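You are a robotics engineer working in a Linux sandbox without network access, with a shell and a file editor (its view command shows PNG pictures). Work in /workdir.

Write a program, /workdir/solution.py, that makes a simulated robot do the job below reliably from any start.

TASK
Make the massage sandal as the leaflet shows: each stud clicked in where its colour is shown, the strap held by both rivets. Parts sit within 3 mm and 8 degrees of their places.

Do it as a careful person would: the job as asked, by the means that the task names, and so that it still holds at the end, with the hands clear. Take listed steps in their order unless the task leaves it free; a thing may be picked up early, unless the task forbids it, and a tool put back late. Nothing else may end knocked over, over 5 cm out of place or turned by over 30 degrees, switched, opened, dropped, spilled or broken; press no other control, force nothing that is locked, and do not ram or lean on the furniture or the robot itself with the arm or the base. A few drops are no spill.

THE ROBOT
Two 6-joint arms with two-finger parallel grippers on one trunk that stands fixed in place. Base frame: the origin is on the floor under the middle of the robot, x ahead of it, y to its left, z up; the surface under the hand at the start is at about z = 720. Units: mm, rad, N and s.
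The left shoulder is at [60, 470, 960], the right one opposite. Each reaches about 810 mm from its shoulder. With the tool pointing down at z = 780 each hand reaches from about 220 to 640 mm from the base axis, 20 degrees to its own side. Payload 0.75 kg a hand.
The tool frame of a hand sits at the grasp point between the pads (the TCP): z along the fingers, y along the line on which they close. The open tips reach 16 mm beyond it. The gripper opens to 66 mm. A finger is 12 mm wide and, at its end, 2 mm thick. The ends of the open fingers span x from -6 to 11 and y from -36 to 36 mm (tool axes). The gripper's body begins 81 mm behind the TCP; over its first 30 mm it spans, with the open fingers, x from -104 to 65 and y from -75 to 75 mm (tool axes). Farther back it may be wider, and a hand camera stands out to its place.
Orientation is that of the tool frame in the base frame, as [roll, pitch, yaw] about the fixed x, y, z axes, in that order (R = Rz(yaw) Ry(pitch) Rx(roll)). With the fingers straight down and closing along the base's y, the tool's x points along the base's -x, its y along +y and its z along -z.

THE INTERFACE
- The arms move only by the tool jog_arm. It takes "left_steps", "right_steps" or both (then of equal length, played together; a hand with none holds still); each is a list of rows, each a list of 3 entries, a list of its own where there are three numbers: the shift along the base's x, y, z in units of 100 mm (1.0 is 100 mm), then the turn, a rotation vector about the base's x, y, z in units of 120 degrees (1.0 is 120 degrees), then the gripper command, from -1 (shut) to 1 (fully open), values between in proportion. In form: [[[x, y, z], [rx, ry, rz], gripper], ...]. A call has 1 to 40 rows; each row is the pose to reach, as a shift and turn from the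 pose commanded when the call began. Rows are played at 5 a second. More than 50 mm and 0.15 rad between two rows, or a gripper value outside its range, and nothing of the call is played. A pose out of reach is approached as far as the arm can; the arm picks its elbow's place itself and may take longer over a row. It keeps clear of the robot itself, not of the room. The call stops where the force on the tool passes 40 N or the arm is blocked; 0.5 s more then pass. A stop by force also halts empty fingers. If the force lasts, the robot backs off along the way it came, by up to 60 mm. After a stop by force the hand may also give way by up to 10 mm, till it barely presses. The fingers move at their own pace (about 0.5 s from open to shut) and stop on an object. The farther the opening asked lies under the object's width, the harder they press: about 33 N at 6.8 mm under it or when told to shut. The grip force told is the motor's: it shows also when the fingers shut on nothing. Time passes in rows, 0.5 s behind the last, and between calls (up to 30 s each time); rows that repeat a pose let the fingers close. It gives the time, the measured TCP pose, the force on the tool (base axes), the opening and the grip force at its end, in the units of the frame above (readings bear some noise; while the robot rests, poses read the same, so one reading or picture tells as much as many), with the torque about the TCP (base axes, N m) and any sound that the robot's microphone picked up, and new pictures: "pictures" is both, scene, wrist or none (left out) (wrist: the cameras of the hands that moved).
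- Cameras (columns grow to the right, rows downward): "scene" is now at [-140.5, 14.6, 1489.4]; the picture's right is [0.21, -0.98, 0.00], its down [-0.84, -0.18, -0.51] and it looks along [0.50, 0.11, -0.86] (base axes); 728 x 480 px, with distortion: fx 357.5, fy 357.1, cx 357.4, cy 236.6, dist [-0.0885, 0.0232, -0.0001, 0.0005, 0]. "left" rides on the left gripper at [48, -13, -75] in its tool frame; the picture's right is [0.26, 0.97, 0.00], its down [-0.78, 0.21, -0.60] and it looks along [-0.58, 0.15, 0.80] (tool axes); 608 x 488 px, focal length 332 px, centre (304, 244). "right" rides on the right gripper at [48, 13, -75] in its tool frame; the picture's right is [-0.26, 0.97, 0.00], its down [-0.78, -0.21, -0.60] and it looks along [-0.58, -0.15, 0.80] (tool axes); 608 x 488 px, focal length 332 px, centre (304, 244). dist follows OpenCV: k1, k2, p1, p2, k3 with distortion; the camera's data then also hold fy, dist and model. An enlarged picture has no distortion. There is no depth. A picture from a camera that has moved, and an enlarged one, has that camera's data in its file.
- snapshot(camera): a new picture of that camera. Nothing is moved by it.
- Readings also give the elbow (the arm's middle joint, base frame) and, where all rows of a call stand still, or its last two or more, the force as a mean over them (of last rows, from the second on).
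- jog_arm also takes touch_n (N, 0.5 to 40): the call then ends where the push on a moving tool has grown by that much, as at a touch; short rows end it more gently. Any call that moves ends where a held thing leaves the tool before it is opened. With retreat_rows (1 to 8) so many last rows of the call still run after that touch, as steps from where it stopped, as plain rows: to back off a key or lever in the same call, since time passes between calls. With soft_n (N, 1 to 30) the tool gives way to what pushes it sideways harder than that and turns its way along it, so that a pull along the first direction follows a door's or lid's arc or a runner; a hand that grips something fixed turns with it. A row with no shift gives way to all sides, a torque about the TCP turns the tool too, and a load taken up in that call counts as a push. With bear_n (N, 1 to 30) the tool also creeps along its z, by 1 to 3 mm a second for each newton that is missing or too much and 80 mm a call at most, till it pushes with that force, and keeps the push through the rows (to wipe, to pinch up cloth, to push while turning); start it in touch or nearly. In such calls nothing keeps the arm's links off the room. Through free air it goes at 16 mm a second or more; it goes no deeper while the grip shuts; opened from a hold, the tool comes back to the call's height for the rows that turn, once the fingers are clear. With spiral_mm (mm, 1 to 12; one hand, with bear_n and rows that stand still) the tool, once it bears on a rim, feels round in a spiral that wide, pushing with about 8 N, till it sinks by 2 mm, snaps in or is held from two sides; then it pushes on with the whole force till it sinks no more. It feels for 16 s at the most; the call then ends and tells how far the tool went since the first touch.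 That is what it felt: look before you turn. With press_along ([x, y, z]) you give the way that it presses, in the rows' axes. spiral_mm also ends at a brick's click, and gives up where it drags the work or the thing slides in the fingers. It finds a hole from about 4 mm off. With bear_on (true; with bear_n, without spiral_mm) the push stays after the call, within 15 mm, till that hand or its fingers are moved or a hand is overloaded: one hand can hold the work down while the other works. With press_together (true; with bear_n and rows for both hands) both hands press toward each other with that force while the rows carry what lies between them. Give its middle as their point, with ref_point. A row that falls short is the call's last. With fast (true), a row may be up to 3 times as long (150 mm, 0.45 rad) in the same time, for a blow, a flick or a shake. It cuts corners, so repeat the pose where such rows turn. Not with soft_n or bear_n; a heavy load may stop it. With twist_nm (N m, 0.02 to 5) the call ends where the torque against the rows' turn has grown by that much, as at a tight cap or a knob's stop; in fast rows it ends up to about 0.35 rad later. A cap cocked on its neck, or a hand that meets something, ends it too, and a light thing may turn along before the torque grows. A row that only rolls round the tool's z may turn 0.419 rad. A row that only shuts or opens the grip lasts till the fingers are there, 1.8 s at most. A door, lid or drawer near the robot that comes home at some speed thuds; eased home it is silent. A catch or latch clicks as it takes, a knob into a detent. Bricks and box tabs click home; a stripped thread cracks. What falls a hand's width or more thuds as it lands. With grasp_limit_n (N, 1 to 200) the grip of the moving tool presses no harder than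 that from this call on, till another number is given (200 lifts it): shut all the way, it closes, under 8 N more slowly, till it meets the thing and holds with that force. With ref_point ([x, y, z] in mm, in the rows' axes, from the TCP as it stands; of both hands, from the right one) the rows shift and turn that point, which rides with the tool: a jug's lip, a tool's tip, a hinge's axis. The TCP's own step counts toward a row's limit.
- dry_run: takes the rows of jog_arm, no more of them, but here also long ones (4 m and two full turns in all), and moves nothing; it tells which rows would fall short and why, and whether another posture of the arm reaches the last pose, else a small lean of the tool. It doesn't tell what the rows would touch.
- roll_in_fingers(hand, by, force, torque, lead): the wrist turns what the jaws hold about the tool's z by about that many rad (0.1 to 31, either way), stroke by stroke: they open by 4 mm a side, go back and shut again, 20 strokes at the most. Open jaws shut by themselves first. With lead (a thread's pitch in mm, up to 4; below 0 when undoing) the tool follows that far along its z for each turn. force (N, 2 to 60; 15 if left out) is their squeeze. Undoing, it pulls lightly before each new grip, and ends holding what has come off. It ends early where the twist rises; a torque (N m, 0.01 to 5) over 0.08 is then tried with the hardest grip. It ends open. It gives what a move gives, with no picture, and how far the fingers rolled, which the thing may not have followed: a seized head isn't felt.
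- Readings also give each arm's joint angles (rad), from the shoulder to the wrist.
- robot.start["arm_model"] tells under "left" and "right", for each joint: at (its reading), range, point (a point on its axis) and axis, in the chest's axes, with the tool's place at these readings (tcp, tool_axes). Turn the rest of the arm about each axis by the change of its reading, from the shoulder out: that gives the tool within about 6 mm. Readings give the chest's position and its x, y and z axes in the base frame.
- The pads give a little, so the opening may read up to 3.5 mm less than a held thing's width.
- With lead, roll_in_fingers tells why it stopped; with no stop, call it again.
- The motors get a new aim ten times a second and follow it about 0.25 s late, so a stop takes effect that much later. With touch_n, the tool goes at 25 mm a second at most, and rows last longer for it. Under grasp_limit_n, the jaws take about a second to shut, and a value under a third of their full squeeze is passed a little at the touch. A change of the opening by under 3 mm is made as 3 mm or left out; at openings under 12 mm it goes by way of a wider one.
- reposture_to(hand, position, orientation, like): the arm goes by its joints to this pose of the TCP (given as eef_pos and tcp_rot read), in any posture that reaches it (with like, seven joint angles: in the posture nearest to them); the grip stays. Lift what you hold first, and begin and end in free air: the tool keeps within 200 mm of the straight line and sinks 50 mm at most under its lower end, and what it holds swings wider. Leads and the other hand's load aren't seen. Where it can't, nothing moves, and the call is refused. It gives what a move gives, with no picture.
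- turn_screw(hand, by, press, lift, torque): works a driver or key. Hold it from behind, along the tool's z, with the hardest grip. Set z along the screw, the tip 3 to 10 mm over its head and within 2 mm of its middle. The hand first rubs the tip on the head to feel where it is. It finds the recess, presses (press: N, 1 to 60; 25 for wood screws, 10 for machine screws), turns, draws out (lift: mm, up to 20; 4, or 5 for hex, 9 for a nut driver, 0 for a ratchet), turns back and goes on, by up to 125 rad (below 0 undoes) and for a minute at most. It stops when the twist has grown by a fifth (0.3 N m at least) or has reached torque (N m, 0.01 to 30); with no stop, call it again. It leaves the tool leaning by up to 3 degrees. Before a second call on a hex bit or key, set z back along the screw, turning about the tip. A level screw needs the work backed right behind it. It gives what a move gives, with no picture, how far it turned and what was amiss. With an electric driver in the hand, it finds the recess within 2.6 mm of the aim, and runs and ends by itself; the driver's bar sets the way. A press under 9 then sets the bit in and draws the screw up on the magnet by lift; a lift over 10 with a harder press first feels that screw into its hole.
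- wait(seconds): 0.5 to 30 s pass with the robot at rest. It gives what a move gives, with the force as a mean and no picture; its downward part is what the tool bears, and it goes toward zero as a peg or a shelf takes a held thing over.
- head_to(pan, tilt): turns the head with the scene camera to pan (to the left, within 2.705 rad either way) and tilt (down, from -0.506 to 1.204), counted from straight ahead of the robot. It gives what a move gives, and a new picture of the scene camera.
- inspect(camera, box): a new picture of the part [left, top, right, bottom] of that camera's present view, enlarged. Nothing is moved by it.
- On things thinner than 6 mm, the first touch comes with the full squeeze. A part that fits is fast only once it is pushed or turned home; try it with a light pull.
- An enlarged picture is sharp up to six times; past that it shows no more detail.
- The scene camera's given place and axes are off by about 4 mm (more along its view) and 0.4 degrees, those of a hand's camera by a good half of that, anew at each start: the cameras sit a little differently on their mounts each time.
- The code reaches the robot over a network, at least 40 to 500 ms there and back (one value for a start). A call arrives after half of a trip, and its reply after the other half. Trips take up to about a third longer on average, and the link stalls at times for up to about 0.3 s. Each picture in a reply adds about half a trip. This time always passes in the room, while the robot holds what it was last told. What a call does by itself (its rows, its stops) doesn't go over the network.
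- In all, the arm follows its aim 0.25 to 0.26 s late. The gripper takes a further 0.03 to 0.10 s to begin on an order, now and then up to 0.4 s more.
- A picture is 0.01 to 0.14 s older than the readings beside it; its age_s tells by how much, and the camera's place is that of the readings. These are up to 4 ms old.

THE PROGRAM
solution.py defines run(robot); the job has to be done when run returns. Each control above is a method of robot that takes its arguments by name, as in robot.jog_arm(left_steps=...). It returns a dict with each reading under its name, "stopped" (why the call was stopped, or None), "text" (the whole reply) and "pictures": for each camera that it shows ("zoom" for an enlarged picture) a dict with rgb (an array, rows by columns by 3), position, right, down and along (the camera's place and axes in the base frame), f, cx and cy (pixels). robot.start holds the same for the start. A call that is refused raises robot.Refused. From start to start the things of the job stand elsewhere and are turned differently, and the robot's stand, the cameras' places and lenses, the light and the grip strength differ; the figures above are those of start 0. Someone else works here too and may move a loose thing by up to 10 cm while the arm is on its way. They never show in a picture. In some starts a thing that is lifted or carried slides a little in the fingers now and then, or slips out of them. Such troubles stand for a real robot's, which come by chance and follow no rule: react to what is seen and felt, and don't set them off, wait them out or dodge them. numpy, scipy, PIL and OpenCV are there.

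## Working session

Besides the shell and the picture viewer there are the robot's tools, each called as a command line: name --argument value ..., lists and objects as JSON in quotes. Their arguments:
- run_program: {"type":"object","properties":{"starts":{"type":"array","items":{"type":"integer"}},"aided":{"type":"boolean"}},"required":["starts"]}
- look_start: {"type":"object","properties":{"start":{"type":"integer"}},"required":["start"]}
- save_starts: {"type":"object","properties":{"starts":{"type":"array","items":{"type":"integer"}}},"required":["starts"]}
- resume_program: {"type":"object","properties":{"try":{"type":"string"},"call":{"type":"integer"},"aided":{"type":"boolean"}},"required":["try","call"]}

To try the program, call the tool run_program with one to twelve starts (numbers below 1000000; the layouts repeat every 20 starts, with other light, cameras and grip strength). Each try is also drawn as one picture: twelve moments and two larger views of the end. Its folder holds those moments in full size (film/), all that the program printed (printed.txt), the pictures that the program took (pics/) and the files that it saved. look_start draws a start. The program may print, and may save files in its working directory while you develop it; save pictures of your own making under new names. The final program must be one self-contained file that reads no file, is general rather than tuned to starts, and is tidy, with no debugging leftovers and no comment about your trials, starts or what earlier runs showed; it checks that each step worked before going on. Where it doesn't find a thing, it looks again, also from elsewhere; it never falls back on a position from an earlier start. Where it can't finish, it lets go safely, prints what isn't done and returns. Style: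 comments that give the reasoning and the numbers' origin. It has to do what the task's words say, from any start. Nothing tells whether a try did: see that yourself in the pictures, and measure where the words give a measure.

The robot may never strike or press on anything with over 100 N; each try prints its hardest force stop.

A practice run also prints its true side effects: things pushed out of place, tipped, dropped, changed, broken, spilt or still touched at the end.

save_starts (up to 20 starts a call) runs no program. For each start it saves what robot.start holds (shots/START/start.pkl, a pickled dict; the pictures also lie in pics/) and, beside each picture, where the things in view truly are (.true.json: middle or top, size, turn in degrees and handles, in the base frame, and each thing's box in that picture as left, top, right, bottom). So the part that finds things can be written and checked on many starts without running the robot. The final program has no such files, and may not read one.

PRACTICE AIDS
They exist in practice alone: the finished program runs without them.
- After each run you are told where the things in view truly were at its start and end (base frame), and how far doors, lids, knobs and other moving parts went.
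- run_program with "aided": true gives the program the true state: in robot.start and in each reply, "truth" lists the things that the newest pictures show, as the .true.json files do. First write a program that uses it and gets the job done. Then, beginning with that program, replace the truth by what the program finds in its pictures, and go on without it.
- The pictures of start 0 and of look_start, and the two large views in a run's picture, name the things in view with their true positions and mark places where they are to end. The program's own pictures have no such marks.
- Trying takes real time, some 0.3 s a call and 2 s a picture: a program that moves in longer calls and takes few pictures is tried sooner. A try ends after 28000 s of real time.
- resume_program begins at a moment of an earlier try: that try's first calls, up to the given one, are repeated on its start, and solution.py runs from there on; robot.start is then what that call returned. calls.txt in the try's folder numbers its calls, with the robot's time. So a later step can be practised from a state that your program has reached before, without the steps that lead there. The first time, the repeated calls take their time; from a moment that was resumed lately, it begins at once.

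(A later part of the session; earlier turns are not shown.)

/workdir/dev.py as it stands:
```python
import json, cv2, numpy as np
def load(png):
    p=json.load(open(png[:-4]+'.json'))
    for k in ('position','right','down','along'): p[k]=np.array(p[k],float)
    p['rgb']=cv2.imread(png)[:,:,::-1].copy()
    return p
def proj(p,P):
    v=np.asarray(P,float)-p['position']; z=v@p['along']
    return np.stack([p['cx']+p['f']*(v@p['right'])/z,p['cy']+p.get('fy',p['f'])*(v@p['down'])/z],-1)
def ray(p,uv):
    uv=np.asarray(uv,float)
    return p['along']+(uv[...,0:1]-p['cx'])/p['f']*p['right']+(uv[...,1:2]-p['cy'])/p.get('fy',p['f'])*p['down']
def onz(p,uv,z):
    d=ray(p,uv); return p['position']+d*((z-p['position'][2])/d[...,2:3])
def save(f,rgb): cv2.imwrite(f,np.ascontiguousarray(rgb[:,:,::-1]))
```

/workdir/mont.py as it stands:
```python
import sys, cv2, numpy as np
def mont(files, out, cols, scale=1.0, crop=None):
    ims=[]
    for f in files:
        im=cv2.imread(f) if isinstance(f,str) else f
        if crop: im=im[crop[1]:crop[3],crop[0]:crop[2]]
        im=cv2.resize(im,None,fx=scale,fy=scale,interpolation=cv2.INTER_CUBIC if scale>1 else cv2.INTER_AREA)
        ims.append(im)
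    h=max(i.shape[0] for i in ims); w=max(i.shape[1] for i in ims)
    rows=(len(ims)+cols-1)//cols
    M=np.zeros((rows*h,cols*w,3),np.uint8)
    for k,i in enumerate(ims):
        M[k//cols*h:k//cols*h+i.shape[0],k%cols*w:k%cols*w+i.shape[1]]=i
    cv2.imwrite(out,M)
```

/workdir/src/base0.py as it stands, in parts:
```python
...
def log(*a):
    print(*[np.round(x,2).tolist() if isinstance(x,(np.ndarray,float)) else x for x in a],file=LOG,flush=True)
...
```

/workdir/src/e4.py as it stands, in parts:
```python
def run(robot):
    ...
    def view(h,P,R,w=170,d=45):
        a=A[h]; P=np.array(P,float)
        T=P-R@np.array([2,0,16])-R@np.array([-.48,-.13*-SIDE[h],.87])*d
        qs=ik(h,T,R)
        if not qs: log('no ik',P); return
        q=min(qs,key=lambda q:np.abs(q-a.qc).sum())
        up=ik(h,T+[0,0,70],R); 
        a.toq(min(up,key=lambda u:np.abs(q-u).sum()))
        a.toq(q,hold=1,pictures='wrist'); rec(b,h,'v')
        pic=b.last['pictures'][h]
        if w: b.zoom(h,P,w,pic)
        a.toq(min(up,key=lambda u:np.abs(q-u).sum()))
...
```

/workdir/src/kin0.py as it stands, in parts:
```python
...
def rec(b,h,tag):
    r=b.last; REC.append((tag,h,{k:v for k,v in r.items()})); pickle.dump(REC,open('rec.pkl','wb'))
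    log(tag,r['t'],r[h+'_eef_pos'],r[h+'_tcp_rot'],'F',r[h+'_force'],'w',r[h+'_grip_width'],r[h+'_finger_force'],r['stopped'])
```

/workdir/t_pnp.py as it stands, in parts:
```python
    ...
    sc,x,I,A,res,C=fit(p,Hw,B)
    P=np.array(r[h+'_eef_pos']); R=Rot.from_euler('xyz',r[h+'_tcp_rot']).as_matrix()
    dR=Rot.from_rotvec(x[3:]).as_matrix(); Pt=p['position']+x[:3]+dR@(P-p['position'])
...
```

View /workdir/v/a.png

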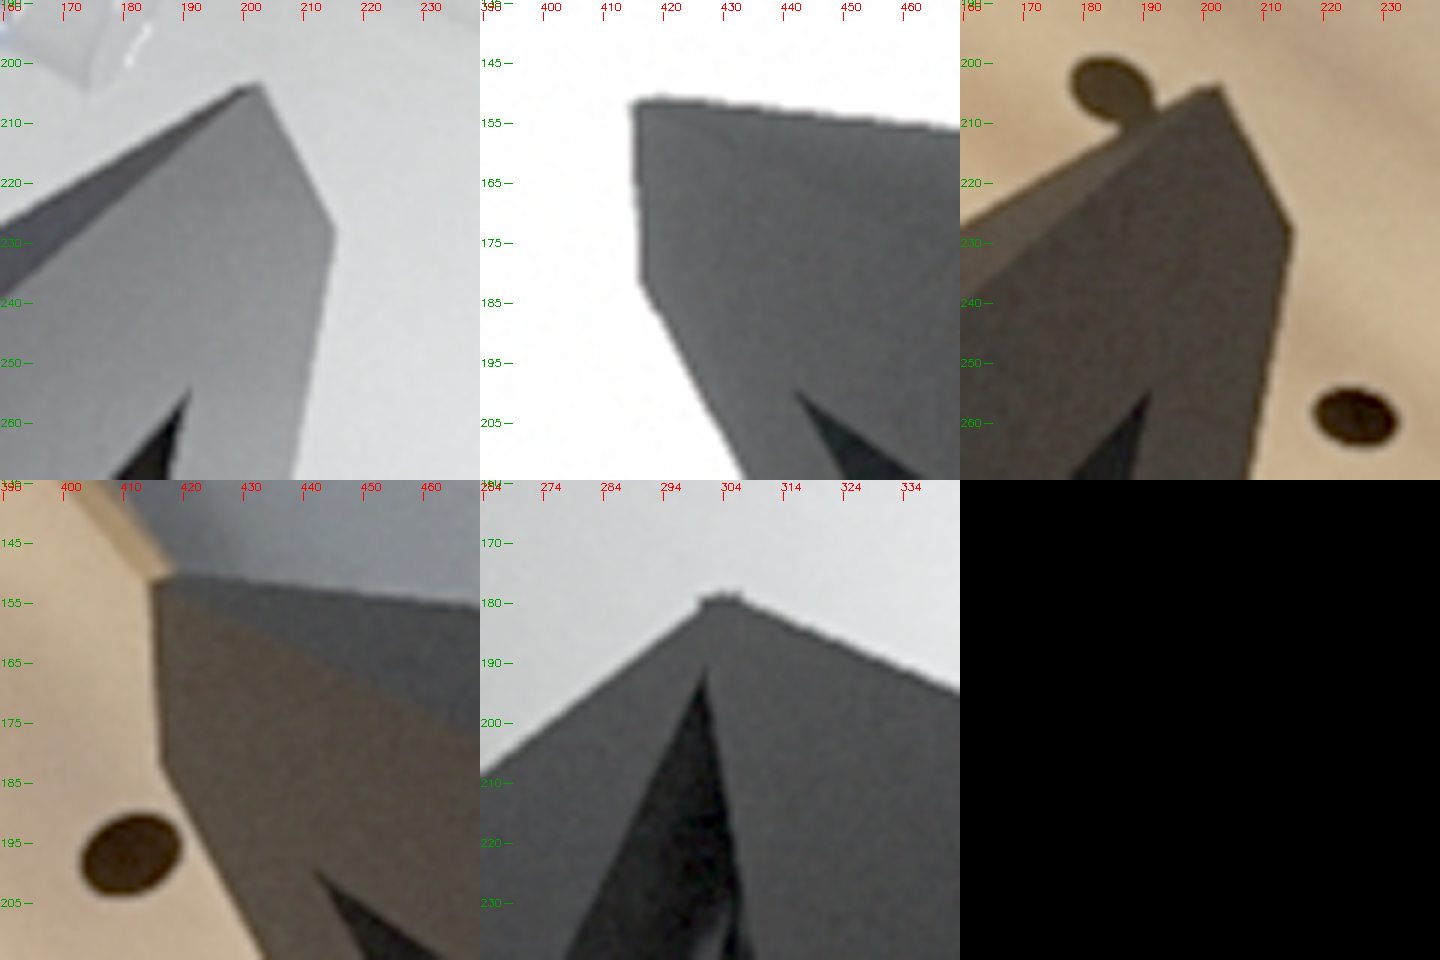

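```bash
cd /workdir; cat > t_fing.py <<'E'
from dev import *
import pickle
from scipy.optimize import least_squares
from scipy.spatial.transform import Rotation as Rot
from scipy.ndimage import map_coordinates
np.set_printoptions(precision=2,suppress=True,linewidth=200)
D=[]
for i in range(20):
    s=pickle.load(open(f'shots/{i}/start.pkl','rb'))
    for h in ('left','right'):
        p=s['pictures'][h]; R=Rot.from_euler('xyz',s[h+'_tcp_rot']).as_matrix(); P=np.array(s[h+'_eef_pos'])
        q=dict(p); q['position']=R.T@(p['position']-P)
        for k in ('right','down','along'): q[k]=R.T@p[k]
        q['g']=np.log(cv2.GaussianBlur(p['rgb'].astype(np.float32).mean(2),(0,0),.7)+25); q['w']=s[h+'_grip_width']; D.append(q)
print([np.mean([q[k] for q in D[1::2]],0).round(4).tolist() for k in ('position','right','down','along')],[q['f'] for q in D[:12]])
def segs(G,w):
    xa,xb,zt,t,sa,sb,so,k=G; out=[]
    for s in (-1,1):
        y=s*w/2
        out+=[((xb,y+s*t,zt),(xb+sb*12,y+s*(t+so*12),zt-12)),((xa,y,zt),(xb,y,zt)),((xa,y,zt),(xa-sa*15,y+s*k*15,zt-15))]
    return np.array(out)
def pts(q,G,d):
    S=segs(G,q['w']); U=proj(q,S-d)-.5; T=U[:,1]-U[:,0]; N=np.c_[T[:,1],-T[:,0]]/np.linalg.norm(T,axis=1)[:,None]
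    for j in range(6):
        c=proj(q,np.array([G[0]/2+G[1]/2,np.sign(S[j,0,1])*(q['w']/2+2),5])-d)
        if N[j]@(U[j].mean(0)-c)<0: N[j]*=-1
    return U,N
def edges(q,G,d,r):
    U,N=pts(q,G,d); f=np.linspace(.15,.9,10); X=U[:,:1]+(U[:,1:]-U[:,:1])*f[None,:,None]
    t=np.arange(-r,r+.1,.5); Y=X[:,:,None]+N[:,None,None]*t[None,None,:,None]
    g=np.gradient(map_coordinates(q['g'],[Y[...,1],Y[...,0]],order=1),axis=2); k=g[...,1:-1].argmax(2)+1
    a,b,c=[np.take_along_axis(g,(k+o)[...,None],2)[...,0] for o in (-1,0,1)]
    off=t[k]+.5*np.clip(.5*(a-c)/(a-2*b+c-1e-9),-1,1)
    return X+N[:,None]*off[...,None],b>0.03
def res(q,G,d,E):
    U,N=pts(q,G,d); return (((E[0]-U[:,:1])*N[:,None]).sum(2)*E[1]).ravel()
G=np.array([-3.5,8.5,16,1.3,.3,.3,.45,.03]); ds=np.zeros((40,3))
for it,r in enumerate((14,10,6,3,3)):
    Es=[edges(q,G,d,r) for q,d in zip(D,ds)]
    for rep in range(2):
      for i,q in enumerate(D): ds[i]=least_squares(lambda d:res(q,G,d,Es[i]),ds[i],loss='cauchy',f_scale=r/5).x
      m=np.median(ds,0); ds[:,[0,2]]-=m[[0,2]]; G[:2]-=m[0]; G[2]-=m[2]
      G=least_squares(lambda G:np.r_[np.concatenate([res(q,G,d,E) for q,d,E in zip(D,ds,Es)]),(G[7]-.03)*1e3,(G[6]-.45)*1e3],G,loss='cauchy',f_scale=r/5).x
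    print(G,ds.std(0))
print(np.c_[ds,[np.median(np.abs(res(q,G,d,E))) for q,d,E in zip(D,ds,Es)],[E[1].mean() for E in Es]].T)
E
python3 t_fing.py
```

```text
[[48.3541, 12.5879, -74.4117], [-0.2555, 0.9668, -0.0004], [-0.7755, -0.2052, -0.5971], [-0.5774, -0.1523, 0.8021]] [331.9, 331.9, 331.9, 331.9, 331.9, 331.9, 331.9, 331.9, 331.9, 331.9, 331.9, 331.9]
[-1.85  7.44 15.81  3.54  0.32  0.2   0.45  0.08] [1.81 1.47 2.39]
[-1.86  7.35 15.95  3.72  0.36  0.2   0.45  0.1 ] [1.83 1.51 2.41]
[-1.84  7.37 15.91  3.73  0.37  0.2   0.45  0.11] [1.83 1.51 2.41]
[-1.83  7.37 15.92  3.75  0.37  0.2   0.45  0.11] [1.84 1.52 2.41]
[-1.83  7.37 15.92  3.76  0.37  0.2   0.45  0.11] [1.84 1.52 2.41]
[[ 3.15 -3.31 -1.57  2.54  1.18  1.31 -0.24 -3.78 -2.25  3.57 -0.76  0.16  1.81 -0.28  2.33 -0.85 -0.02  0.14  0.04 -1.87 -0.08 -0.57  1.6  -1.87 -1.06 -0.86  2.37  1.32 -2.02 -1.88  4.44  2.19
   1.93 -0.82 -0.23  0.79 -1.05  1.71  1.05  0.02]
 [-1.58  3.07  0.56 -1.54 -0.32  1.65  0.38  1.62 -0.89  1.47  0.51  2.99 -0.44 -0.43 -1.43 -1.08 -1.36  2.09 -0.13  2.36 -0.19 -2.43  0.94  0.56 -0.17  0.93  2.84  1.34 -1.09  1.18  0.82  1.5
  -1.31  0.66 -0.56  2.36 -2.02  0.29 -2.73 -1.74]
 [-2.32  1.72  0.95 -1.56  1.87 -2.7   0.08  1.64  1.55 -5.16 -0.75 -0.08 -1.5   1.77  0.5  -0.67 -2.44 -3.49  2.43  0.44  5.45 -2.63 -0.73  1.    1.26  0.57 -1.91 -3.56  1.81 -4.41 -1.86 -4.94
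   1.01 -1.39  1.6  -2.33  1.77 -4.2   3.36  1.74]
 [ 0.12  0.14  0.18  0.14  0.08  0.08  0.11  0.1   0.35  0.17  0.12  0.19  0.11  0.13  0.12  0.18  0.07  0.2   0.11  0.36  0.24  0.32  0.19  0.23  0.09  0.27  0.24  0.36  0.09  0.07  0.12  0.08
   0.09  0.14  0.06  0.09  0.14  0.29  0.11  0.18]
 [ 1.    1.    1.    1.    1.    1.    1.    1.    1.    1.    1.    0.98  1.    1.    1.    1.    1.    0.93  1.    1.    1.    1.    1.    1.    1.    0.93  1.    1.    1.    0.97  1.    0.93
   1.    1.    0.95  0.98  1.    1.    0.98  1.  ]]
```

```bash
cd /workdir; cat >> t_fing.py <<'E'
M=np.array([q['position'] for q in D]); M[::2,1]*=-1; d2=ds.copy(); d2[::2,1]*=-1
print('given',M.mean(0),M.std(0),'true',(M+d2).mean(0),(M+d2).std(0))
print('along std',np.std([q['along'] for q in D[1::2]],0)*57)
E
python3 t_fing.py | tail -2
```

```text
given [ 47.72  12.48 -74.98] [0.66 0.2  0.59] true [ 47.92  13.1  -75.38] [1.86 1.41 2.24]
along std [0.04 0.07 0.03]
```

```bash
cd /workdir; python3 - <<'E'
from dev import *
from mont import mont
import glob
ims=[]
plot=np.full((700,700,3),255,np.uint8)
fs=sorted(glob.glob('shots/*/pics/000_left.png'))+sorted(glob.glob('shots/*/pics/000_right.png'))+sorted(glob.glob('runs/003_*/pics/00[46]_zoom.png'))
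G=[]
for f in fs:
    im=cv2.imread(f)[:,:,::-1].astype(np.float32)
    if 'zoom' not in f: im=im[:200]
    else: im=im[150:400]
    L=np.log(cv2.GaussianBlur(im,(0,0),1)+8); a=L[...,0]-L[...,1]; b=L[...,2]-L[...,1]
    grey=(np.hypot(a,b)<.2)&(im[...,1]>60)&(im[...,1]<230); g=(np.median(a[grey]),np.median(b[grey])); G.append(g)
    a=a-g[0]; b=b-g[1]; m=(np.hypot(a,b)>.15)
    x=np.clip((a[m]+1)/3*700,0,699).astype(int); y=np.clip((b[m]+2)/3.2*700,0,699).astype(int)
    plot[y,x]=im[m][:,::-1]
for v in np.arange(-2,2.1,.25):
    x=int((v+1)/3*700); y=int((v+2)/3.2*700)
    cv2.putText(plot,'%.2f'%v,(x-12,10),0,.33,(0,0,0)); cv2.line(plot,(x,12),(x,20),(0,0,0)); cv2.putText(plot,'%.2f'%v,(0,y+3),0,.33,(0,0,0))
print(np.mean(G,0),np.std(G,0),np.min(G,0),np.max(G,0))
cv2.imwrite('v/a.png',plot)
E
```

```text
[-0.0413392   0.02291543] [0.02741787 0.03021692] [-0.10117674 -0.05025935] [0.02232504 0.0728581 ]
```

View /workdir/v/a.png

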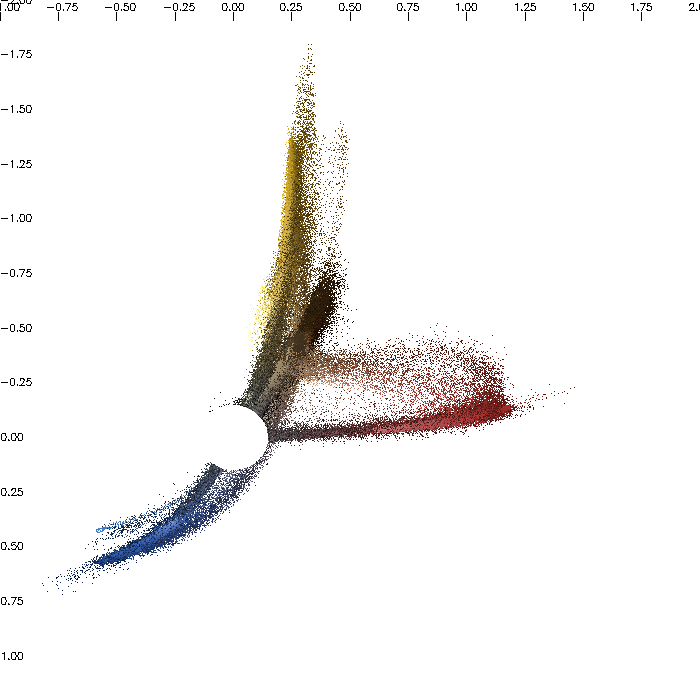

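```bash
cd /workdir
cat > src/a_geom.py <<'E'
"""Assembles the massage sandal of the leaflet: ten studs, the strap, two rivets."""
import itertools

import cv2
import numpy as np
from scipy.ndimage import map_coordinates
from scipy.optimize import least_squares
from scipy.spatial.transform import Rotation

# ---------------------------------------------------------------- the kit (mm)
# Sole frame: u from heel to toe, v to the left, origin in the middle of its top.
# Places and sizes are measured in enlarged pictures of the parts; the colours are
# those of step 2 of the leaflet.
STUD_HOLES = [((-112, 2), 'red'), ((-80, 20), 'yellow'), ((-80, -17), 'blue'),
              ((-45, 18), 'red'), ((-43, -19), 'yellow'), ((-4, -1), 'blue'),
              ((35, 0), 'yellow'), ((81, 26), 'red'), ((79, -16), 'yellow'), ((112, 8), 'blue')]
RIVET_HOLES = [((-6, 39), 'brass'), ((-6, -39), 'brass')]
PLAN = STUD_HOLES + RIVET_HOLES
PEGS = [(18, 39), (52, 39), (18, -39), (52, -39)]
HOLES = np.array([(u, v, 0.0) for u, v in [h for h, _ in PLAN] + PEGS])
HOLE_RADII = np.array([3.0] * 12 + [3.5] * 4)
TABLE, BOARD, RACK, SOLE = 720.0, 730.0, 745.0, 754.0     # heights of the tops


class Shape:
    """A stud or rivet: head and stem as rings (place along the axis, radius).

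    The origin is the middle of the head's underside; the axis points along the stem."""

    def __init__(self, radius, height, dome, stem):
        self.radius, self.height, self.stem = radius, height, stem
        self.wall = height - dome
        self.head = np.array([(0, radius - 0.3), (-0.3, radius)] + [
            (-self.wall - dome * np.sin(t) ** 0.8, radius * np.cos(t) ** 0.8)
            for t in np.linspace(0, 1.5, 7)])
        self.pin = np.array([(0, 2.7), (stem - 1.5, 2.7), (stem, 1.8)])


SHAPES = {'red': Shape(10, 13, 4.5, 9), 'yellow': Shape(8, 12, 4, 9),
          'blue': Shape(6.5, 11, 3.3, 9), 'brass': Shape(6, 9, 1.1, 13)}

# ---------------------------------------------------------------- geometry
UP = np.array([0.0, 0.0, 1.0])
DOWN = np.diag([-1.0, 1.0, -1.0])


def norm(v):
    return np.linalg.norm(v, axis=-1)


def unit(v):
    return np.asarray(v, float) / norm(v)


def wrap(angle):
    return (angle + np.pi) % (2 * np.pi) - np.pi


def turn(vector):
    return cv2.Rodrigues(np.asarray(vector, float))[0]


def turn_vector(matrix):
    return Rotation.from_matrix(matrix).as_rotvec()


def turn_onto(a, b):
    """The shortest turn that takes direction a to direction b."""
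    axis = np.cross(a, b)
    return turn(axis * np.arctan2(norm(axis), a @ b) / (norm(axis) + 1e-12))


def rz(a):
    c, s = np.cos(a), np.sin(a)
    return np.array([[c, -s, 0], [s, c, 0], [0, 0, 1]])


def ry(a):
    c, s = np.cos(a), np.sin(a)
    return np.array([[c, 0, s], [0, 1, 0], [-s, 0, c]])


def heading(azimuth):
    return np.array([np.cos(azimuth), np.sin(azimuth), 0.0])


def across(axis):
    """Two unit vectors at right angles to the axis and to each other."""
    first = unit(np.cross(axis, np.eye(3)[np.argmin(np.abs(axis))]))
    return first, np.cross(axis, first)


def lean(azimuth, tilt):
    """Tool axes with level jaws: pointing down, tilted toward the azimuth.

    A tilt above 0 lowers the hand camera's side, one below 0 raises it."""
    return rz(azimuth) @ ry(-tilt) @ DOWN


class Failed(Exception):
    """A step did not work; the caller looks again and tries anew."""

E
cat > src/b_vision.py <<'E'

# ---------------------------------------------------------------- pictures
class View:
    """An undistorted picture and its camera's place in some frame."""

    def __init__(self, picture, origin=None, axes=None):
        self.rgb = np.asarray(picture['rgb'], np.float32)
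        self.f = float(picture['f'])
        self.centre = np.array([picture['cx'], picture['cy']]) - 0.5   # to pixel middles
        self.size = np.array(self.rgb.shape[1::-1])
        self.origin = np.array(picture['position'], float) if origin is None else origin
        self.axes = camera_axes(picture) if axes is None else axes
        self.cast = np.array([-0.04, 0.02])     # the grey board's log(R/G), log(B/G)
        self.masks = {}

    def project(self, points):
        v = (points - self.origin) @ self.axes
        return self.centre + self.f * v[..., :2] / np.maximum(v[..., 2:], 1.0)

    def ray(self, pixel):
        d = (np.asarray(pixel, float) - self.centre) / self.f
        return np.concatenate([d, np.ones(d.shape[:-1] + (1,))], -1) @ self.axes.T

    def on_level(self, pixel, z):
        d = self.ray(pixel)
        return self.origin + d * (z - self.origin[2]) / d[..., 2:]

    def scale(self, point):
        """Pixels per mm at this point."""
        return self.f / max((point - self.origin) @ self.axes[:, 2], 1.0)

    def shows(self, points, margin=0):
        pixel = self.project(points)
        return np.all((pixel >= margin) & (pixel < self.size - margin), -1)

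    def sample(self, pixel, image=None):
        image = self.rgb if image is None else image
        where = [pixel[..., 1], pixel[..., 0]]
        if image.ndim == 2:
            return map_coordinates(image, where, order=1, mode='nearest')
        return np.stack([map_coordinates(image[..., k], where, order=1, mode='nearest')
                         for k in range(3)], -1)

    def mask(self, colour):
        """Pixels of this colour, told by ratios so that shade does not matter.

        With a = log(R/G) and b = log(B/G), grey is at (0, 0), wood on the line
        b = -1.5 a, yellow and brass near (0.3, -1.2), red at (1.1, -0.1) and blue
        at (-0.5, 0.5). The limits lie about a third of the way to each."""
        if not self.masks:
            logs = np.log(cv2.GaussianBlur(self.rgb, (0, 0), 0.9) + 8)
            a = logs[..., 0] - logs[..., 1] - self.cast[0]
            b = logs[..., 2] - logs[..., 1] - self.cast[1]
            yellow = (-b - 1.6 * a > 0.2) & (b < -0.4) & (a > 0.05)
            self.masks = {'yellow': yellow, 'brass': yellow,
                          'red': (a + 0.66 * b > 0.33) & (a > 0.4),
                          'blue': (b - a > 0.45) & (b > 0.2),
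                          'wood': (a > 0.13) & (b < -0.16) & (np.abs(b + 1.5 * a) < 0.22)}
        return self.masks[colour]


def camera_axes(picture):
    u, _, v = np.linalg.svd(np.array([picture[k] for k in ('right', 'down', 'along')], float).T)
    return u @ v


def contours(mask):
    found = cv2.findContours(mask.astype(np.uint8), cv2.RETR_EXTERNAL, cv2.CHAIN_APPROX_NONE)[0]
    return [c[:, 0] for c in found]


def solve(residuals, start, spread, rounds=12):
    """Robust least squares with a prior: the parameters lie within spread of 0.

    Residuals are in units of their noise; far ones count less (Cauchy weights),
    with a scale that shrinks as the fit settles. Returns parameters and residuals."""
    x = np.array(start, float)
    r = residuals(x)
    for _ in range(rounds):
        jacobian = np.array([(residuals(x + step) - r) / 0.004 for step in np.diag(spread * 0.004)]).T
        weight = 1 / (1 + (r / max(2.0, 2.5 * np.median(np.abs(r)))) ** 2)
        normal = jacobian.T @ (weight[:, None] * jacobian) + np.eye(len(x))
        step = np.linalg.solve(normal, -jacobian.T @ (weight * r) - x / spread)
        step *= min(1.0, 1.5 / (norm(step) + 1e-9))
        x = x + step * spread
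        r = residuals(x)
        if norm(step) < 0.003:
            break
    return x, r


# ---------------------------------------------------------------- studs in pictures
CIRCLE = np.array([heading(a)[:2] for a in np.linspace(0, 2 * np.pi, 72, endpoint=False)])


def silhouette(view, shape, centre, axis):
    """Head and stem, each as the pixels of its rings."""
    circle = CIRCLE[::2] @ np.array(across(axis))
    return [view.project(centre + rings[:, :1, None] * axis + rings[:, 1:, None] * circle).reshape(-1, 2)
            for rings in (shape.head, shape.pin)]


def outside(hull_points, pixels):
    """How far pixels lie outside the convex hull of these points (inside: below 0)."""
    return (pixels @ CIRCLE.T - (hull_points @ CIRCLE.T).max(0)).max(1)


class Blob:
    """A patch of one colour, with its rim found to a fraction of a pixel."""

    def __init__(self, view, rim, scale, hidden=()):
        self.view, self.scale = view, scale
        self.corner = np.maximum(rim.min(0) - int(12 * scale) - 2, 0)
        span = np.minimum(rim.max(0) + int(12 * scale) + 2, view.size) - self.corner
        self.patch = cv2.fillPoly(np.zeros(span[::-1], np.uint8), [rim - self.corner], 1)
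        self.area = self.patch.sum() / scale ** 2
        self.middle = np.argwhere(self.patch).mean(0)[::-1] + self.corner
        self.hidden = hidden
        pick = np.arange(0, len(rim), max(1, len(rim) // 90))
        tangent = (np.roll(rim, -3, 0) - np.roll(rim, 3, 0))[pick] + 1e-6
        outward = tangent[:, ::-1] * [-1, 1] / norm(tangent)[:, None]
        # The true edge is where the colour is half way from the inside's to the outside's.
        steps = np.linspace(-3.5, 3.5, 15)
        colours = view.sample(rim[pick, None] + outward[:, None] * steps[:, None])
        inner, outer = colours[:, :2].mean(1), colours[:, -2:].mean(1)
        contrast = inner - outer
        contrast -= 0.7 * contrast.mean(1, keepdims=True)       # shading tells less than hue
        share = ((colours - outer[:, None]) * contrast[:, None]).sum(2) / (
            ((inner - outer) * contrast).sum(1, keepdims=True) + 1e-6)
        offset = np.clip(share, 0, 1).sum(1) * 0.5 - 3.75
        self.rim = rim[pick] + outward * offset[:, None]
        # Where a finger or the picture's edge cuts the patch, its rim is no silhouette.
        self.cut = np.any((self.rim < 3) | (self.rim > view.size - 4), 1)
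        for hull in hidden:
            self.cut |= outside(hull, self.rim) < 0.8 * scale

    def misfit(self, shape, centre, axis):
        """Distances in mm from the rim to the shape's silhouette."""
        d = np.minimum(*[outside(p, self.rim) for p in silhouette(self.view, shape, centre, axis)])
        return np.where(self.cut, np.maximum(d, 0), d) / self.scale

    def overlap(self, shape, centre, axis):
        """Common area of patch and silhouette over their joint area."""
        drawn = np.zeros_like(self.patch)
        for points, value in [(p, 1) for p in silhouette(self.view, shape, centre, axis)]:
            cv2.fillConvexPoly(drawn, cv2.convexHull(np.int32((points - self.corner) * 16)), value, shift=4)
        seen = np.ones_like(self.patch)
        for hull in self.hidden:
            cv2.fillConvexPoly(seen, cv2.convexHull(np.int32(hull - self.corner)), 0)
        return (drawn & self.patch & seen).sum() / max(((drawn | self.patch) & seen).sum(), 1)


def find_blobs(view, colour, scale, hidden=()):
    """Patches of this colour that are about as large as a stud seen at that scale."""
    size = 2 * int(0.4 * scale + 0.5) + 1       # bridges highlights up to about 1 mm wide
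    mask = cv2.morphologyEx(view.mask(colour).astype(np.uint8), cv2.MORPH_CLOSE,
                            cv2.getStructuringElement(cv2.MORPH_ELLIPSE, (size, size)))
    return [Blob(view, rim, scale, hidden) for rim in contours(mask)
            if 25 < cv2.contourArea(rim) / scale ** 2 < 1100]


def fit_stud(blob, shape, centre, axis, shift=8.0, swing=0.3, extra=None):
    """The pose near (centre, axis) whose silhouette fits the blob: centre, axis, misfit."""
    sideways = np.array(across(axis))
    pivot = centre - axis * shape.height / 2

    def pose(x):
        tilted = unit(axis + x[3:] @ sideways)
        return pivot + x[:3] + tilted * shape.height / 2, tilted

    def residuals(x):
        r = blob.misfit(shape, *pose(x)) / max(0.15, 0.5 / blob.scale)
        return r if extra is None else np.append(r, extra(*pose(x)))

    x, _ = solve(residuals, np.zeros(5), np.array([shift] * 3 + [swing] * 2))
    return pose(x) + (np.abs(blob.misfit(shape, *pose(x))).mean(),)


# ---------------------------------------------------------------- the sole's holes
def find_holes(view, widest=45):
    """Dark spots with wood all round: column, row and half length in pixels, longest first."""
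    red = cv2.GaussianBlur(view.rgb[..., 0], (0, 0), 0.6)
    lit = cv2.morphologyEx(red, cv2.MORPH_CLOSE, np.ones((widest, widest), np.uint8))
    wood = view.mask('wood')
    count, labels, stats, _ = cv2.connectedComponentsWithStats((red < 0.55 * lit).astype(np.uint8))
    spots = []
    for k in range(1, count):
        x, y, w, h, area = stats[k]
        if area < 6 or area > widest ** 2 or min(x, y) < 4 or np.any([x + w, y + h] > view.size - 4):
            continue
        box = np.s_[y - 4:y + h + 4, x - 4:x + w + 4]
        core = (labels[box] == k).astype(np.uint8)
        near = cv2.dilate(core, np.ones((5, 5))) > 0
        ring = (cv2.dilate(core, np.ones((9, 9))) > 0) & ~near
        if wood[box][ring].mean() < 0.93:
            continue
        light, dark = 0.85 * np.median(red[box][ring]), 1.25 * np.median(red[box][core > 0])
        weight = (np.clip((light - red[box]) / max(light - dark, 5), 0, 1) * near).ravel()
        pixels = np.mgrid[box][::-1].reshape(2, -1)
        if weight.sum() < 5:
            continue
        short, long = 2 * np.sqrt(np.linalg.eigvalsh(np.cov(pixels, aweights=weight, bias=True)))
        if weight.sum() > 0.75 * np.pi * short * long or short < 2:       # an ellipse is full
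            spots.append((*np.average(pixels, 1, weight), long))
    return np.array(sorted(spots, key=lambda s: -s[2])).reshape(-1, 3)


def hole_images(view, centres, radii, normal):
    """Where round holes show: the middles and half lengths of their ellipses."""
    rims = view.project(centres[:, None] + radii[:, None, None] * (CIRCLE[::9] @ np.array(across(normal))))
    # The middle of an ellipse is not the image of the circle's middle: the near half
    # looks larger. To first order the mean of the rim's points goes half of that way.
    middle = view.project(centres)
    middle = middle + 2 * (rims.mean(1) - middle)
    spread = rims - rims.mean(1, keepdims=True)
    return np.c_[middle, np.sqrt(np.linalg.eigvalsh(np.einsum('hki,hkj->hij', spread, spread))[:, 1] / 4)]


def match_holes(view, spots, position, axes, pivot, spread, holes=HOLES, radii=HOLE_RADII):
    """The pose of a hole pattern in the view, from a rough one.

    The rough pose may be off by spread (three shifts, three turns about the pivot).
    Each way to pair the largest spots with holes is followed up as a Kalman filter
    would, and the one that explains most spots wins.
    Returns position, axes and the holes that were seen, or None."""
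    def pose(x):
        rotation = turn(x[3:])
        return pivot + x[:3] + rotation @ (position - pivot), rotation @ axes

    def predict(x):
        p, a = pose(x)
        return hole_images(view, p + holes @ a.T, radii, a[:, 2])

    def linear(x):
        y = predict(x)
        return y, np.stack([(predict(x + d) - y) / 0.002 for d in np.diag(spread * 0.002)], -1)

    noise = np.c_[0.5 + 0.02 * spots[:, 2], 0.5 + 0.02 * spots[:, 2], 0.5 + 0.06 * spots[:, 2]]

    def update(x, pairs):
        s, h = np.array(pairs).T
        for _ in range(3):
            y, jacobian = linear(x)
            j = (jacobian[h] / noise[s, :, None]).reshape(-1, 6)
            r = ((spots[s] - y[h]) / noise[s]).ravel()
            covariance = np.linalg.inv(j.T @ j + np.eye(6))
            step = covariance @ (j.T @ r - x / spread)
            x = x + step * spread
            if norm(step) < 0.05:
                break
        return x, covariance, y + jacobian @ step, jacobian, norm(r - j @ step) ** 2 + norm(x / spread) ** 2

    def distances(k, y, jacobian, covariance):
        s = jacobian @ covariance @ jacobian.transpose(0, 2, 1) + np.diag(noise[k] ** 2)
        return np.einsum('hi,hij,hj->h', spots[k] - y, np.linalg.inv(s), spots[k] - y)

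    y, jacobian = linear(np.zeros(6))
    tracks = [(0.0, [], (np.zeros(6), np.eye(6), y, jacobian, 0.0))]
    for k in range(min(len(spots), 16)):
        grown = []
        for _, pairs, state in tracks:
            grown.append((state[4] - 12 * len(pairs), pairs, state))
            d = distances(k, state[2], state[3], state[1])
            for h in np.argsort(d)[:3]:
                if d[h] < 16 and h not in [p[1] for p in pairs]:
                    new = update(state[0], pairs + [(k, h)])
                    grown.append((new[4] - 12 * (len(pairs) + 1), pairs + [(k, h)], new))
        grown.sort(key=lambda t: t[0])
        tracks = [t for t in grown[:6] if t[0] < grown[0][0] + 25]
    _, pairs, state = tracks[0]
    if len(pairs) < 3:
        return None
    return pose(state[0]) + ([h for _, h in pairs],)

E
cat > src/c_arm.py <<'E'

# ---------------------------------------------------------------- the arm
# Link lengths and joint ranges are those of robot.start['arm_model']. The left arm
# mirrors the right one. Joints: waist, shoulder, elbow, forearm roll, wrist, hand roll.
UPPER_ARM, FOREARM, HAND, CRANK = 305.9, 300.0, 199.8, 0.1974
# The ranges less a margin for sag. The wrist stays bent one way, because near
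# straight the two rolls line up and the arm cannot follow a pose.
LOWEST = np.array([-2.9, -1.7, 0.55, -2.85, 0.38, -2.9])
HIGHEST = np.array([2.9, 1.17, 3.0, 2.85, 2.1, 2.9])
TIP = np.array([2.8, 0.0, 16.0])        # middle of the fingers' ends in the tool frame
TIP_HALF = 4.6                          # half of their width there
FULL_OPENING = 66.0


def finger_hull(side, opening):
    """Corners of one finger's wedge in the tool frame."""
    inner = opening / 2
    return np.array([(x, side * (inner + y), z) for x, y, z in [
        (-1.8, 0, 16), (7.4, 0, 16), (-1.8, 2, 16), (7.4, 2, 16),
        (-24, 2, -45), (27, 2, -45), (-22, 28, -45), (24, 28, -45)]])


class Arm:
    """One arm: its kinematics, its camera, and moves that allow for joint friction."""

    def __init__(self, link, name):
        self.link, self.name = link, name
        self.side = 1 if name == 'left' else -1
        self.shoulder = np.array(link.last['arm_model'][name]['point'][1]) + link.last['chest position']
        self.grip = 1.0
        # A joint follows only once its aim leads it by about this much (rad), so a
        # reversal needs twice that extra. lead holds where in this band each joint is.
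        self.band = np.array([0.003, 0.015, 0.006, 0.005, 0.005, 0.005])
        self.lead = np.zeros(6)
        self.mount = np.zeros(3)

    def read(self, what):
        return self.link.last[self.name + '_' + what]

    def pose(self):
        return np.array(self.read('eef_pos')), Rotation.from_euler('xyz', self.read('tcp_rot')).as_matrix()

    def joints(self):
        return np.delete(self.read('joint angles'), 2)

    def forward(self, q):
        waist = rz(-self.side * q[0])
        forearm = waist @ ry(q[1] + q[2])
        axes = forearm @ rz(-self.side * q[3]) @ ry(q[4]) @ rz(-self.side * q[5])
        return (self.shoulder + UPPER_ARM * (waist @ ry(q[1] + CRANK))[:, 2]
                + FOREARM * forearm[:, 2] + HAND * axes[:, 2]), axes

    def inverse(self, position, axes):
        wrist = position - HAND * axes[:, 2] - self.shoulder
        bend = np.arccos(np.clip((wrist @ wrist - UPPER_ARM ** 2 - FOREARM ** 2) / (2 * UPPER_ARM * FOREARM), -1, 1))
        azimuth = np.arctan2(wrist[1], wrist[0])
        upper = (np.arctan2(norm(wrist[:2]), wrist[2])
                 - np.arctan2(FOREARM * np.sin(bend), UPPER_ARM + FOREARM * np.cos(bend)))
        m = (rz(azimuth) @ ry(upper + bend)).T @ axes
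        return np.array([-self.side * azimuth, upper - CRANK, bend + CRANK,
                         -self.side * np.arctan2(m[1, 2], m[0, 2]), np.arccos(np.clip(m[2, 2], -1, 1)),
                         -self.side * np.arctan2(m[2, 1], -m[2, 0])])

    def slack(self, position, axes):
        """How far (rad) the joints stay inside their ranges at this pose."""
        q = self.inverse(position, axes)
        return min((q - LOWEST).min(), (HIGHEST - q).min())

    def jog(self, rows, pictures='none', **options):
        """Plays rows of (shift, turn) from the pose commanded so far."""
        steps = [[(np.asarray(shift) / 100).tolist(), (np.asarray(rotation) / (2 * np.pi / 3)).tolist(), self.grip]
                 for shift, rotation in rows]
        return self.link.call('jog_arm', pictures=pictures, **{self.name + '_steps': steps}, **options)

    def follow(self, path, pace=35.0, hold=1, **options):
        """Goes through these joint angles, at most pace mm and 0.13 rad a row."""
        start = self.inverse(*self.pose())
        aims, lead, last = [start], self.lead.copy(), start
        for q in path:
            moved = np.abs(q - last) > 0.0015
            lead = np.where(moved, np.sign(q - last) * self.band, lead)
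            last = np.where(moved, q, last)
            aims.append(q + lead - self.lead)
        poses = [self.forward(start)]
        for a, b in zip(aims, aims[1:]):
            count = 1
            while True:
                part = [self.forward(a + (b - a) * k / count) for k in range(count + 1)]
                longest = max(max(norm(p[0] - n[0]) / pace, norm(turn_vector(n[1] @ p[1].T)) / 0.13)
                              for p, n in zip(part, part[1:]))
                if longest <= 1:
                    break
                count = max(count + 1, int(count * longest))
            poses += part[1:]
        poses += poses[-1:] * hold
        for k in range(0, len(poses) - 1, 40):
            origin, axes = poses[k]
            rest = options if k + 41 >= len(poses) else dict(options, pictures='none')
            reply = self.jog([(p - origin, turn_vector(a @ axes.T)) for p, a in poses[k + 1:k + 41]], **rest)
            if reply['stopped']:
                break
        went = self.inverse(*self.pose()) - start
        near = np.clip(self.lead + aims[-1] - start - went, -self.band, self.band)
        self.lead = np.where((np.abs(went) > 0.004) | (len(path) > 1), lead, near)
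        return reply

    def line(self, position, axes=None, **options):
        """Goes straight to a pose."""
        here, now = self.pose()
        swing = np.zeros(3) if axes is None else turn_vector(axes @ now.T)
        count = int(max(norm(position - here) / 30, norm(swing) / 0.12)) + 1
        path = [self.inverse(here + (position - here) * k / count, turn(swing * k / count) @ now)
                for k in range(1, count + 1)]
        if np.any(path < LOWEST - 0.16) or np.any(path > HIGHEST + 0.12) or (
                np.abs(np.diff([self.inverse(here, now)] + path, axis=0)).max() > 1):
            raise Failed('the %s arm cannot go that way' % self.name)
        return self.follow(path, **options)

    def set_opening(self, opening, **options):
        self.grip = float(np.clip(2 * opening / FULL_OPENING - 1, -1, 1))
        return self.jog([(np.zeros(3), np.zeros(3))] * 2, **options)

    def view(self, picture):
        """A picture of the hand's camera as a view in the tool frame."""
        position, axes = self.pose()
        return View(picture, axes.T @ (picture['position'] - position) + self.mount, axes.T @ camera_axes(picture))

    def look(self):
        pictures = self.link.last.get('pictures') or {}
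        if self.name not in pictures:
            pictures = self.link.call('snapshot', camera=self.name)['pictures']
        self.wide = self.view(pictures[self.name])
        return self.wide

    def look_at(self, point, width):
        """An enlarged view that is width mm wide round a point of the tool frame."""
        half = np.clip(width * self.wide.scale(point) / 608, 1 / 6, 0.98) * self.wide.size / 2
        middle = np.clip(self.wide.project(point), half, self.wide.size - half)
        box = np.r_[middle - half, middle + half].astype(int).tolist()
        return self.view(self.link.call('inspect', camera=self.name, box=box)['pictures']['zoom'])

    def fingers(self, view, sides=(-1, 1)):
        return [view.project(finger_hull(s, self.read('grip_width'))) for s in sides]

    def calibrate(self, view):
        """Finds how the camera sits on its mount from three edges of each open fingertip."""
        y = self.read('grip_width') / 2
        edges = np.array([[(x, s * (y + d), z) for x, d, z in edge] for s in (-1, 1) for edge in (
            ((7.37, 3.76, 15.92), (9.77, 9.16, 3.92)), ((-1.83, 0, 15.92), (7.37, 0, 15.92)),
            ((-1.83, 0, 15.92), (-7.38, 1.65, 0.92)))])
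        inside = np.array([(TIP[0], s * (y + 2), 5) for s in (-1, 1) for _ in range(3)])
        light = np.log(cv2.GaussianBlur(view.rgb.mean(2), (0, 0), 0.7) + 25)

        def lines(shift):
            ends = view.project(edges - shift)
            outward = (ends[:, 1] - ends[:, 0])[:, ::-1] * [1, -1]
            outward *= np.sign((outward * (ends.mean(1) - view.project(inside - shift))).sum(1))[:, None]
            return ends, outward / norm(outward)[:, None]

        shift = np.zeros(3)
        for reach in (22, 12, 6, 3):
            ends, outward = lines(shift)
            along = ends[:, :1] + (ends[:, 1:] - ends[:, :1]) * np.linspace(0.15, 0.9, 10)[:, None]
            steps = np.arange(-reach, reach, 0.25)
            rise = np.gradient(view.sample(along[:, :, None] + outward[:, None, None] * steps[:, None], light), axis=2)
            rise = cv2.blur(rise.reshape(60, -1), (5, 1)).reshape(rise.shape)
            found = along + outward[:, None] * steps[rise.argmax(2)][..., None]
            clear = rise.max(2) > 0.015

            def residuals(x):
                ends, outward = lines(x)
                return ((found - ends[:, :1]) * outward[:, None]).sum(2)[clear] / 0.4

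            if clear.sum() < 30:
                return False
            shift, r = solve(residuals, shift, np.full(3, 2.5))
        if (np.abs(r) < 2).sum() < 42:
            return False
        self.mount = self.mount + shift
        return True


class Link:
    """The robot and its newest reply."""

    def __init__(self, robot):
        self.robot, self.last = robot, dict(robot.start)

    def call(self, control, **arguments):
        reply = getattr(self.robot, control)(**arguments)
        # A picture of an earlier moment must not pass for a new one.
        self.last = {**self.last, 'pictures': {}, **reply}
        return reply

E
cat > src/z_dev.py <<'E'

# ---- development only
import pickle, time
LOG = open('log.txt', 'w')
def fmt(x):
    if isinstance(x, np.ndarray): return np.round(x.astype(float), 2).tolist()
    if isinstance(x, (float, np.floating)): return round(float(x), 2)
    return x
def log(*a): print(*[fmt(x) for x in a], file=LOG, flush=True)
COUNT = [0]
def dump(tag, view, studs=(), dots=(), hulls=()):
    COUNT[0] += 1
    im = np.ascontiguousarray(view.rgb[..., ::-1].astype(np.uint8))
    for shape, c, a in studs:
        for p in silhouette(view, shape, c, a):
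            cv2.polylines(im, [cv2.convexHull(np.int32(p * 16))], True, (255, 255, 255), 1, cv2.LINE_AA, 4)
    for h in hulls: cv2.polylines(im, [cv2.convexHull(np.int32(h))], True, (255, 0, 255), 1)
    for d in dots: cv2.circle(im, tuple(np.int32(np.array(d[:2]) * 16).tolist()), 20, (0, 255, 0), -1, cv2.LINE_AA, 4)
    cv2.putText(im, '%d %s' % (COUNT[0], tag), (4, 16), 0, .55, (0, 255, 255), 1, cv2.LINE_AA)
    cv2.imwrite('d%03d_%s.jpg' % (COUNT[0], tag), im)
def state(arm, tag):
    r = arm.link.last; P, R = arm.pose()
    txt = [l for l in r.get('text', '').split('\n') if not l.startswith(('left', 'right', 'chest', 'head', 't:'))]
    log('  [%s]' % tag, r['t'], P, 'F', arm.read('force'), 'w', arm.read('grip_width'), arm.read('finger_force'), r.get('stopped') or '', ' | '.join(txt))
E
cat > src/e5.py <<'E'
def truth(link, name, near):
    T = [t for t in link.last.get('truth', []) if name in t['name']]
    if T:
        t = min(T, key=lambda t: norm(np.array(t['centre']) - near)); return t['centre'], t['yaw'], t['tilt']
def see_stud(arm, kind, c, a, width=60, held=False, tag='s', shift=8.):
    sh = SHAPES[kind]
    v = arm.look_at(c, width); sc = v.scale(c)
    hid = arm.fingers(v, (-arm.side,) if held else (-1, 1))
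    B = min(find_blobs(v, kind, sc, hid), key=lambda b: norm(b.middle - v.project(c)))
    mid = c - a * sh.height / 2
    c = c + v.origin + v.ray(B.middle) * v.f / sc - mid
    c, a, m = fit_stud(B, sh, c, a, shift)
    dump(tag, v, [(sh, c, a)], B.rim[~B.cut], hid)
    log(tag, c, a, 'misfit', m, 'iou', B.overlap(sh, c, a))
    return c, a
def see_sole(arm, sp, sR, spread, tag):
    v = arm.look(); P, R = arm.pose(); spots = find_holes(v)
    m = match_holes(v, spots, R.T @ (sp - P), R.T @ sR, TIP, spread)
    dump(tag, v, dots=v.project(m[0] + HOLES @ m[1].T), hulls=[s[:2] + CIRCLE * s[2] for s in spots])
    log(tag, len(spots), m[2], 'sole', P + R @ m[0], np.degrees(turn_vector(R @ m[1] @ sR.T)))
    return m
def run(robot):
    link = Link(robot); L, A = Arm(link, 'left'), Arm(link, 'right')
    log('calib', A.calibrate(A.look()), A.mount)
    L.line(np.array([300., 500, 1000]))
    kind = 'yellow'; sh = SHAPES[kind]
    a = heading(np.radians(-88)); c = np.array([434., -305, 738]) + a * 1.5
    t = np.radians(-37); R = lean(np.radians(92), t)
    # head middle in the tool frame when the low tip corner is on the board
    corner = TIP + [-TIP_HALF, 0, 0]
    up = R.T @ UP; at = R.T @ a
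    want = corner + up * sh.radius + at * (2 * TIP_HALF * np.cos(t) + 1.0)
    A.grip = 0.0
    A.follow([A.inverse(c - R @ want + UP * 110, R)]); state(A, 'above')
    A.line(c - R @ want + UP * 55, R, pictures='wrist'); state(A, 'h55')
    for hgt in (25, 8):
        A.look(); P, Rn = A.pose()
        ct, at_ = see_stud(A, kind, Rn.T @ (c - P), Rn.T @ a, 70)
        c = P + Rn @ ct; a = Rn @ at_; log('world', c, a)
        R = lean(np.arctan2(-a[1], -a[0]), t); T = c - R @ want + UP * hgt
        A.line(T, R); state(A, 'h%d' % hgt); log('err', A.pose()[0] - T, A.lead * 1000)
    P, Rn = A.pose(); ct, at_ = see_stud(A, kind, Rn.T @ (c - P), Rn.T @ a, 50); c = P + Rn @ ct; a = Rn @ at_; log('world', c, a)
    T = c - R @ want - UP * 4
    A.line(T, R, pace=8); state(A, 'down'); log('err', A.pose()[0] - T)
    P, Rn = A.pose(); ct, at_ = see_stud(A, kind, Rn.T @ (c - P), Rn.T @ a, 50); log('want', want, 'diff', Rn @ (ct - want))
    A.set_opening(0); state(A, 'shut')
    A.line(A.pose()[0] + UP * 80); state(A, 'lift')
    ct, at_ = see_stud(A, kind, ct * [1, 0, 1], at_, 45, True, 'held', 4.)
    log('theta', np.degrees(np.arctan2(at_[0], at_[2])))
    sp = np.array([472., 0, 754]); sR = rz(-np.pi / 2); k = 8
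    R = lean(1.5, np.radians(53)); tip = ct + at_ * sh.stem
    T = sp + sR @ HOLES[k] - R @ tip
    A.follow([A.inverse(T + UP * 100, R)]); A.line(T + UP * 45, R, pictures='wrist'); state(A, 'hover')
    spread = np.array([8, 8, 8, .06, .06, .06])
    for hgt in (20, 8, 3):
        p, ax, seen = see_sole(A, sp, sR, spread, 'sole'); P, Rn = A.pose()
        ct, at_ = see_stud(A, kind, ct, at_, 45, True, 'held', 4.); tip = ct + at_ * sh.stem
        log('tip in sole', ax.T @ (tip - p) - HOLES[k], 'axis', ax.T @ at_)
        true = rz(-np.pi / 2) @ ax.T
        fix = turn_onto(true @ at_, -UP); R = fix @ Rn
        T = P + true @ (p + ax @ HOLES[k]) + UP * hgt - fix @ true @ tip
        sp, sR = P + Rn @ p, Rn @ ax; spread = np.array([3, 3, 3, .03, .03, .03])
        A.line(T, R, pictures='wrist'); state(A, 'h%d' % hgt); log('err', A.pose()[0] - T, A.lead * 1000)
    def check(tag):
        p, ax, seen = see_sole(A, sp, sR, spread * 2, tag)
        c2, a2 = see_stud(A, kind, ct, at_, 45, True, 'held', 4.)
        log('tip in sole', ax.T @ (tip - p) - HOLES[k], 'axis', ax.T @ at_, truth(link, kind, sp + sR @ HOLES[k]), truth(link, 'sole', sp))
    check('pre')
    Z = [(np.zeros(3), np.zeros(3))]
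    A.jog(Z * 5, bear_n=20, spiral_mm=4, press_along=[0, 0, -1], pictures='wrist'); state(A, 'spiral'); check('post')
    A.set_opening(34); state(A, 'open')
    A.line(A.pose()[0] + UP * 50, pictures='both'); state(A, 'up'); log(truth(link, kind, sp + sR @ HOLES[k]))
E
cat > mk.sh <<'E'
#!/bin/bash
# usage: mk.sh extra.py ...   (dev build)
cd /workdir; cat $(ls src/[a-m]_*.py) src/z_dev.py "$@" > solution.py; python3 -m py_compile solution.py
E
chmod +x mk.sh; ./mk.sh src/e5.py
```

```text
(no output)
```

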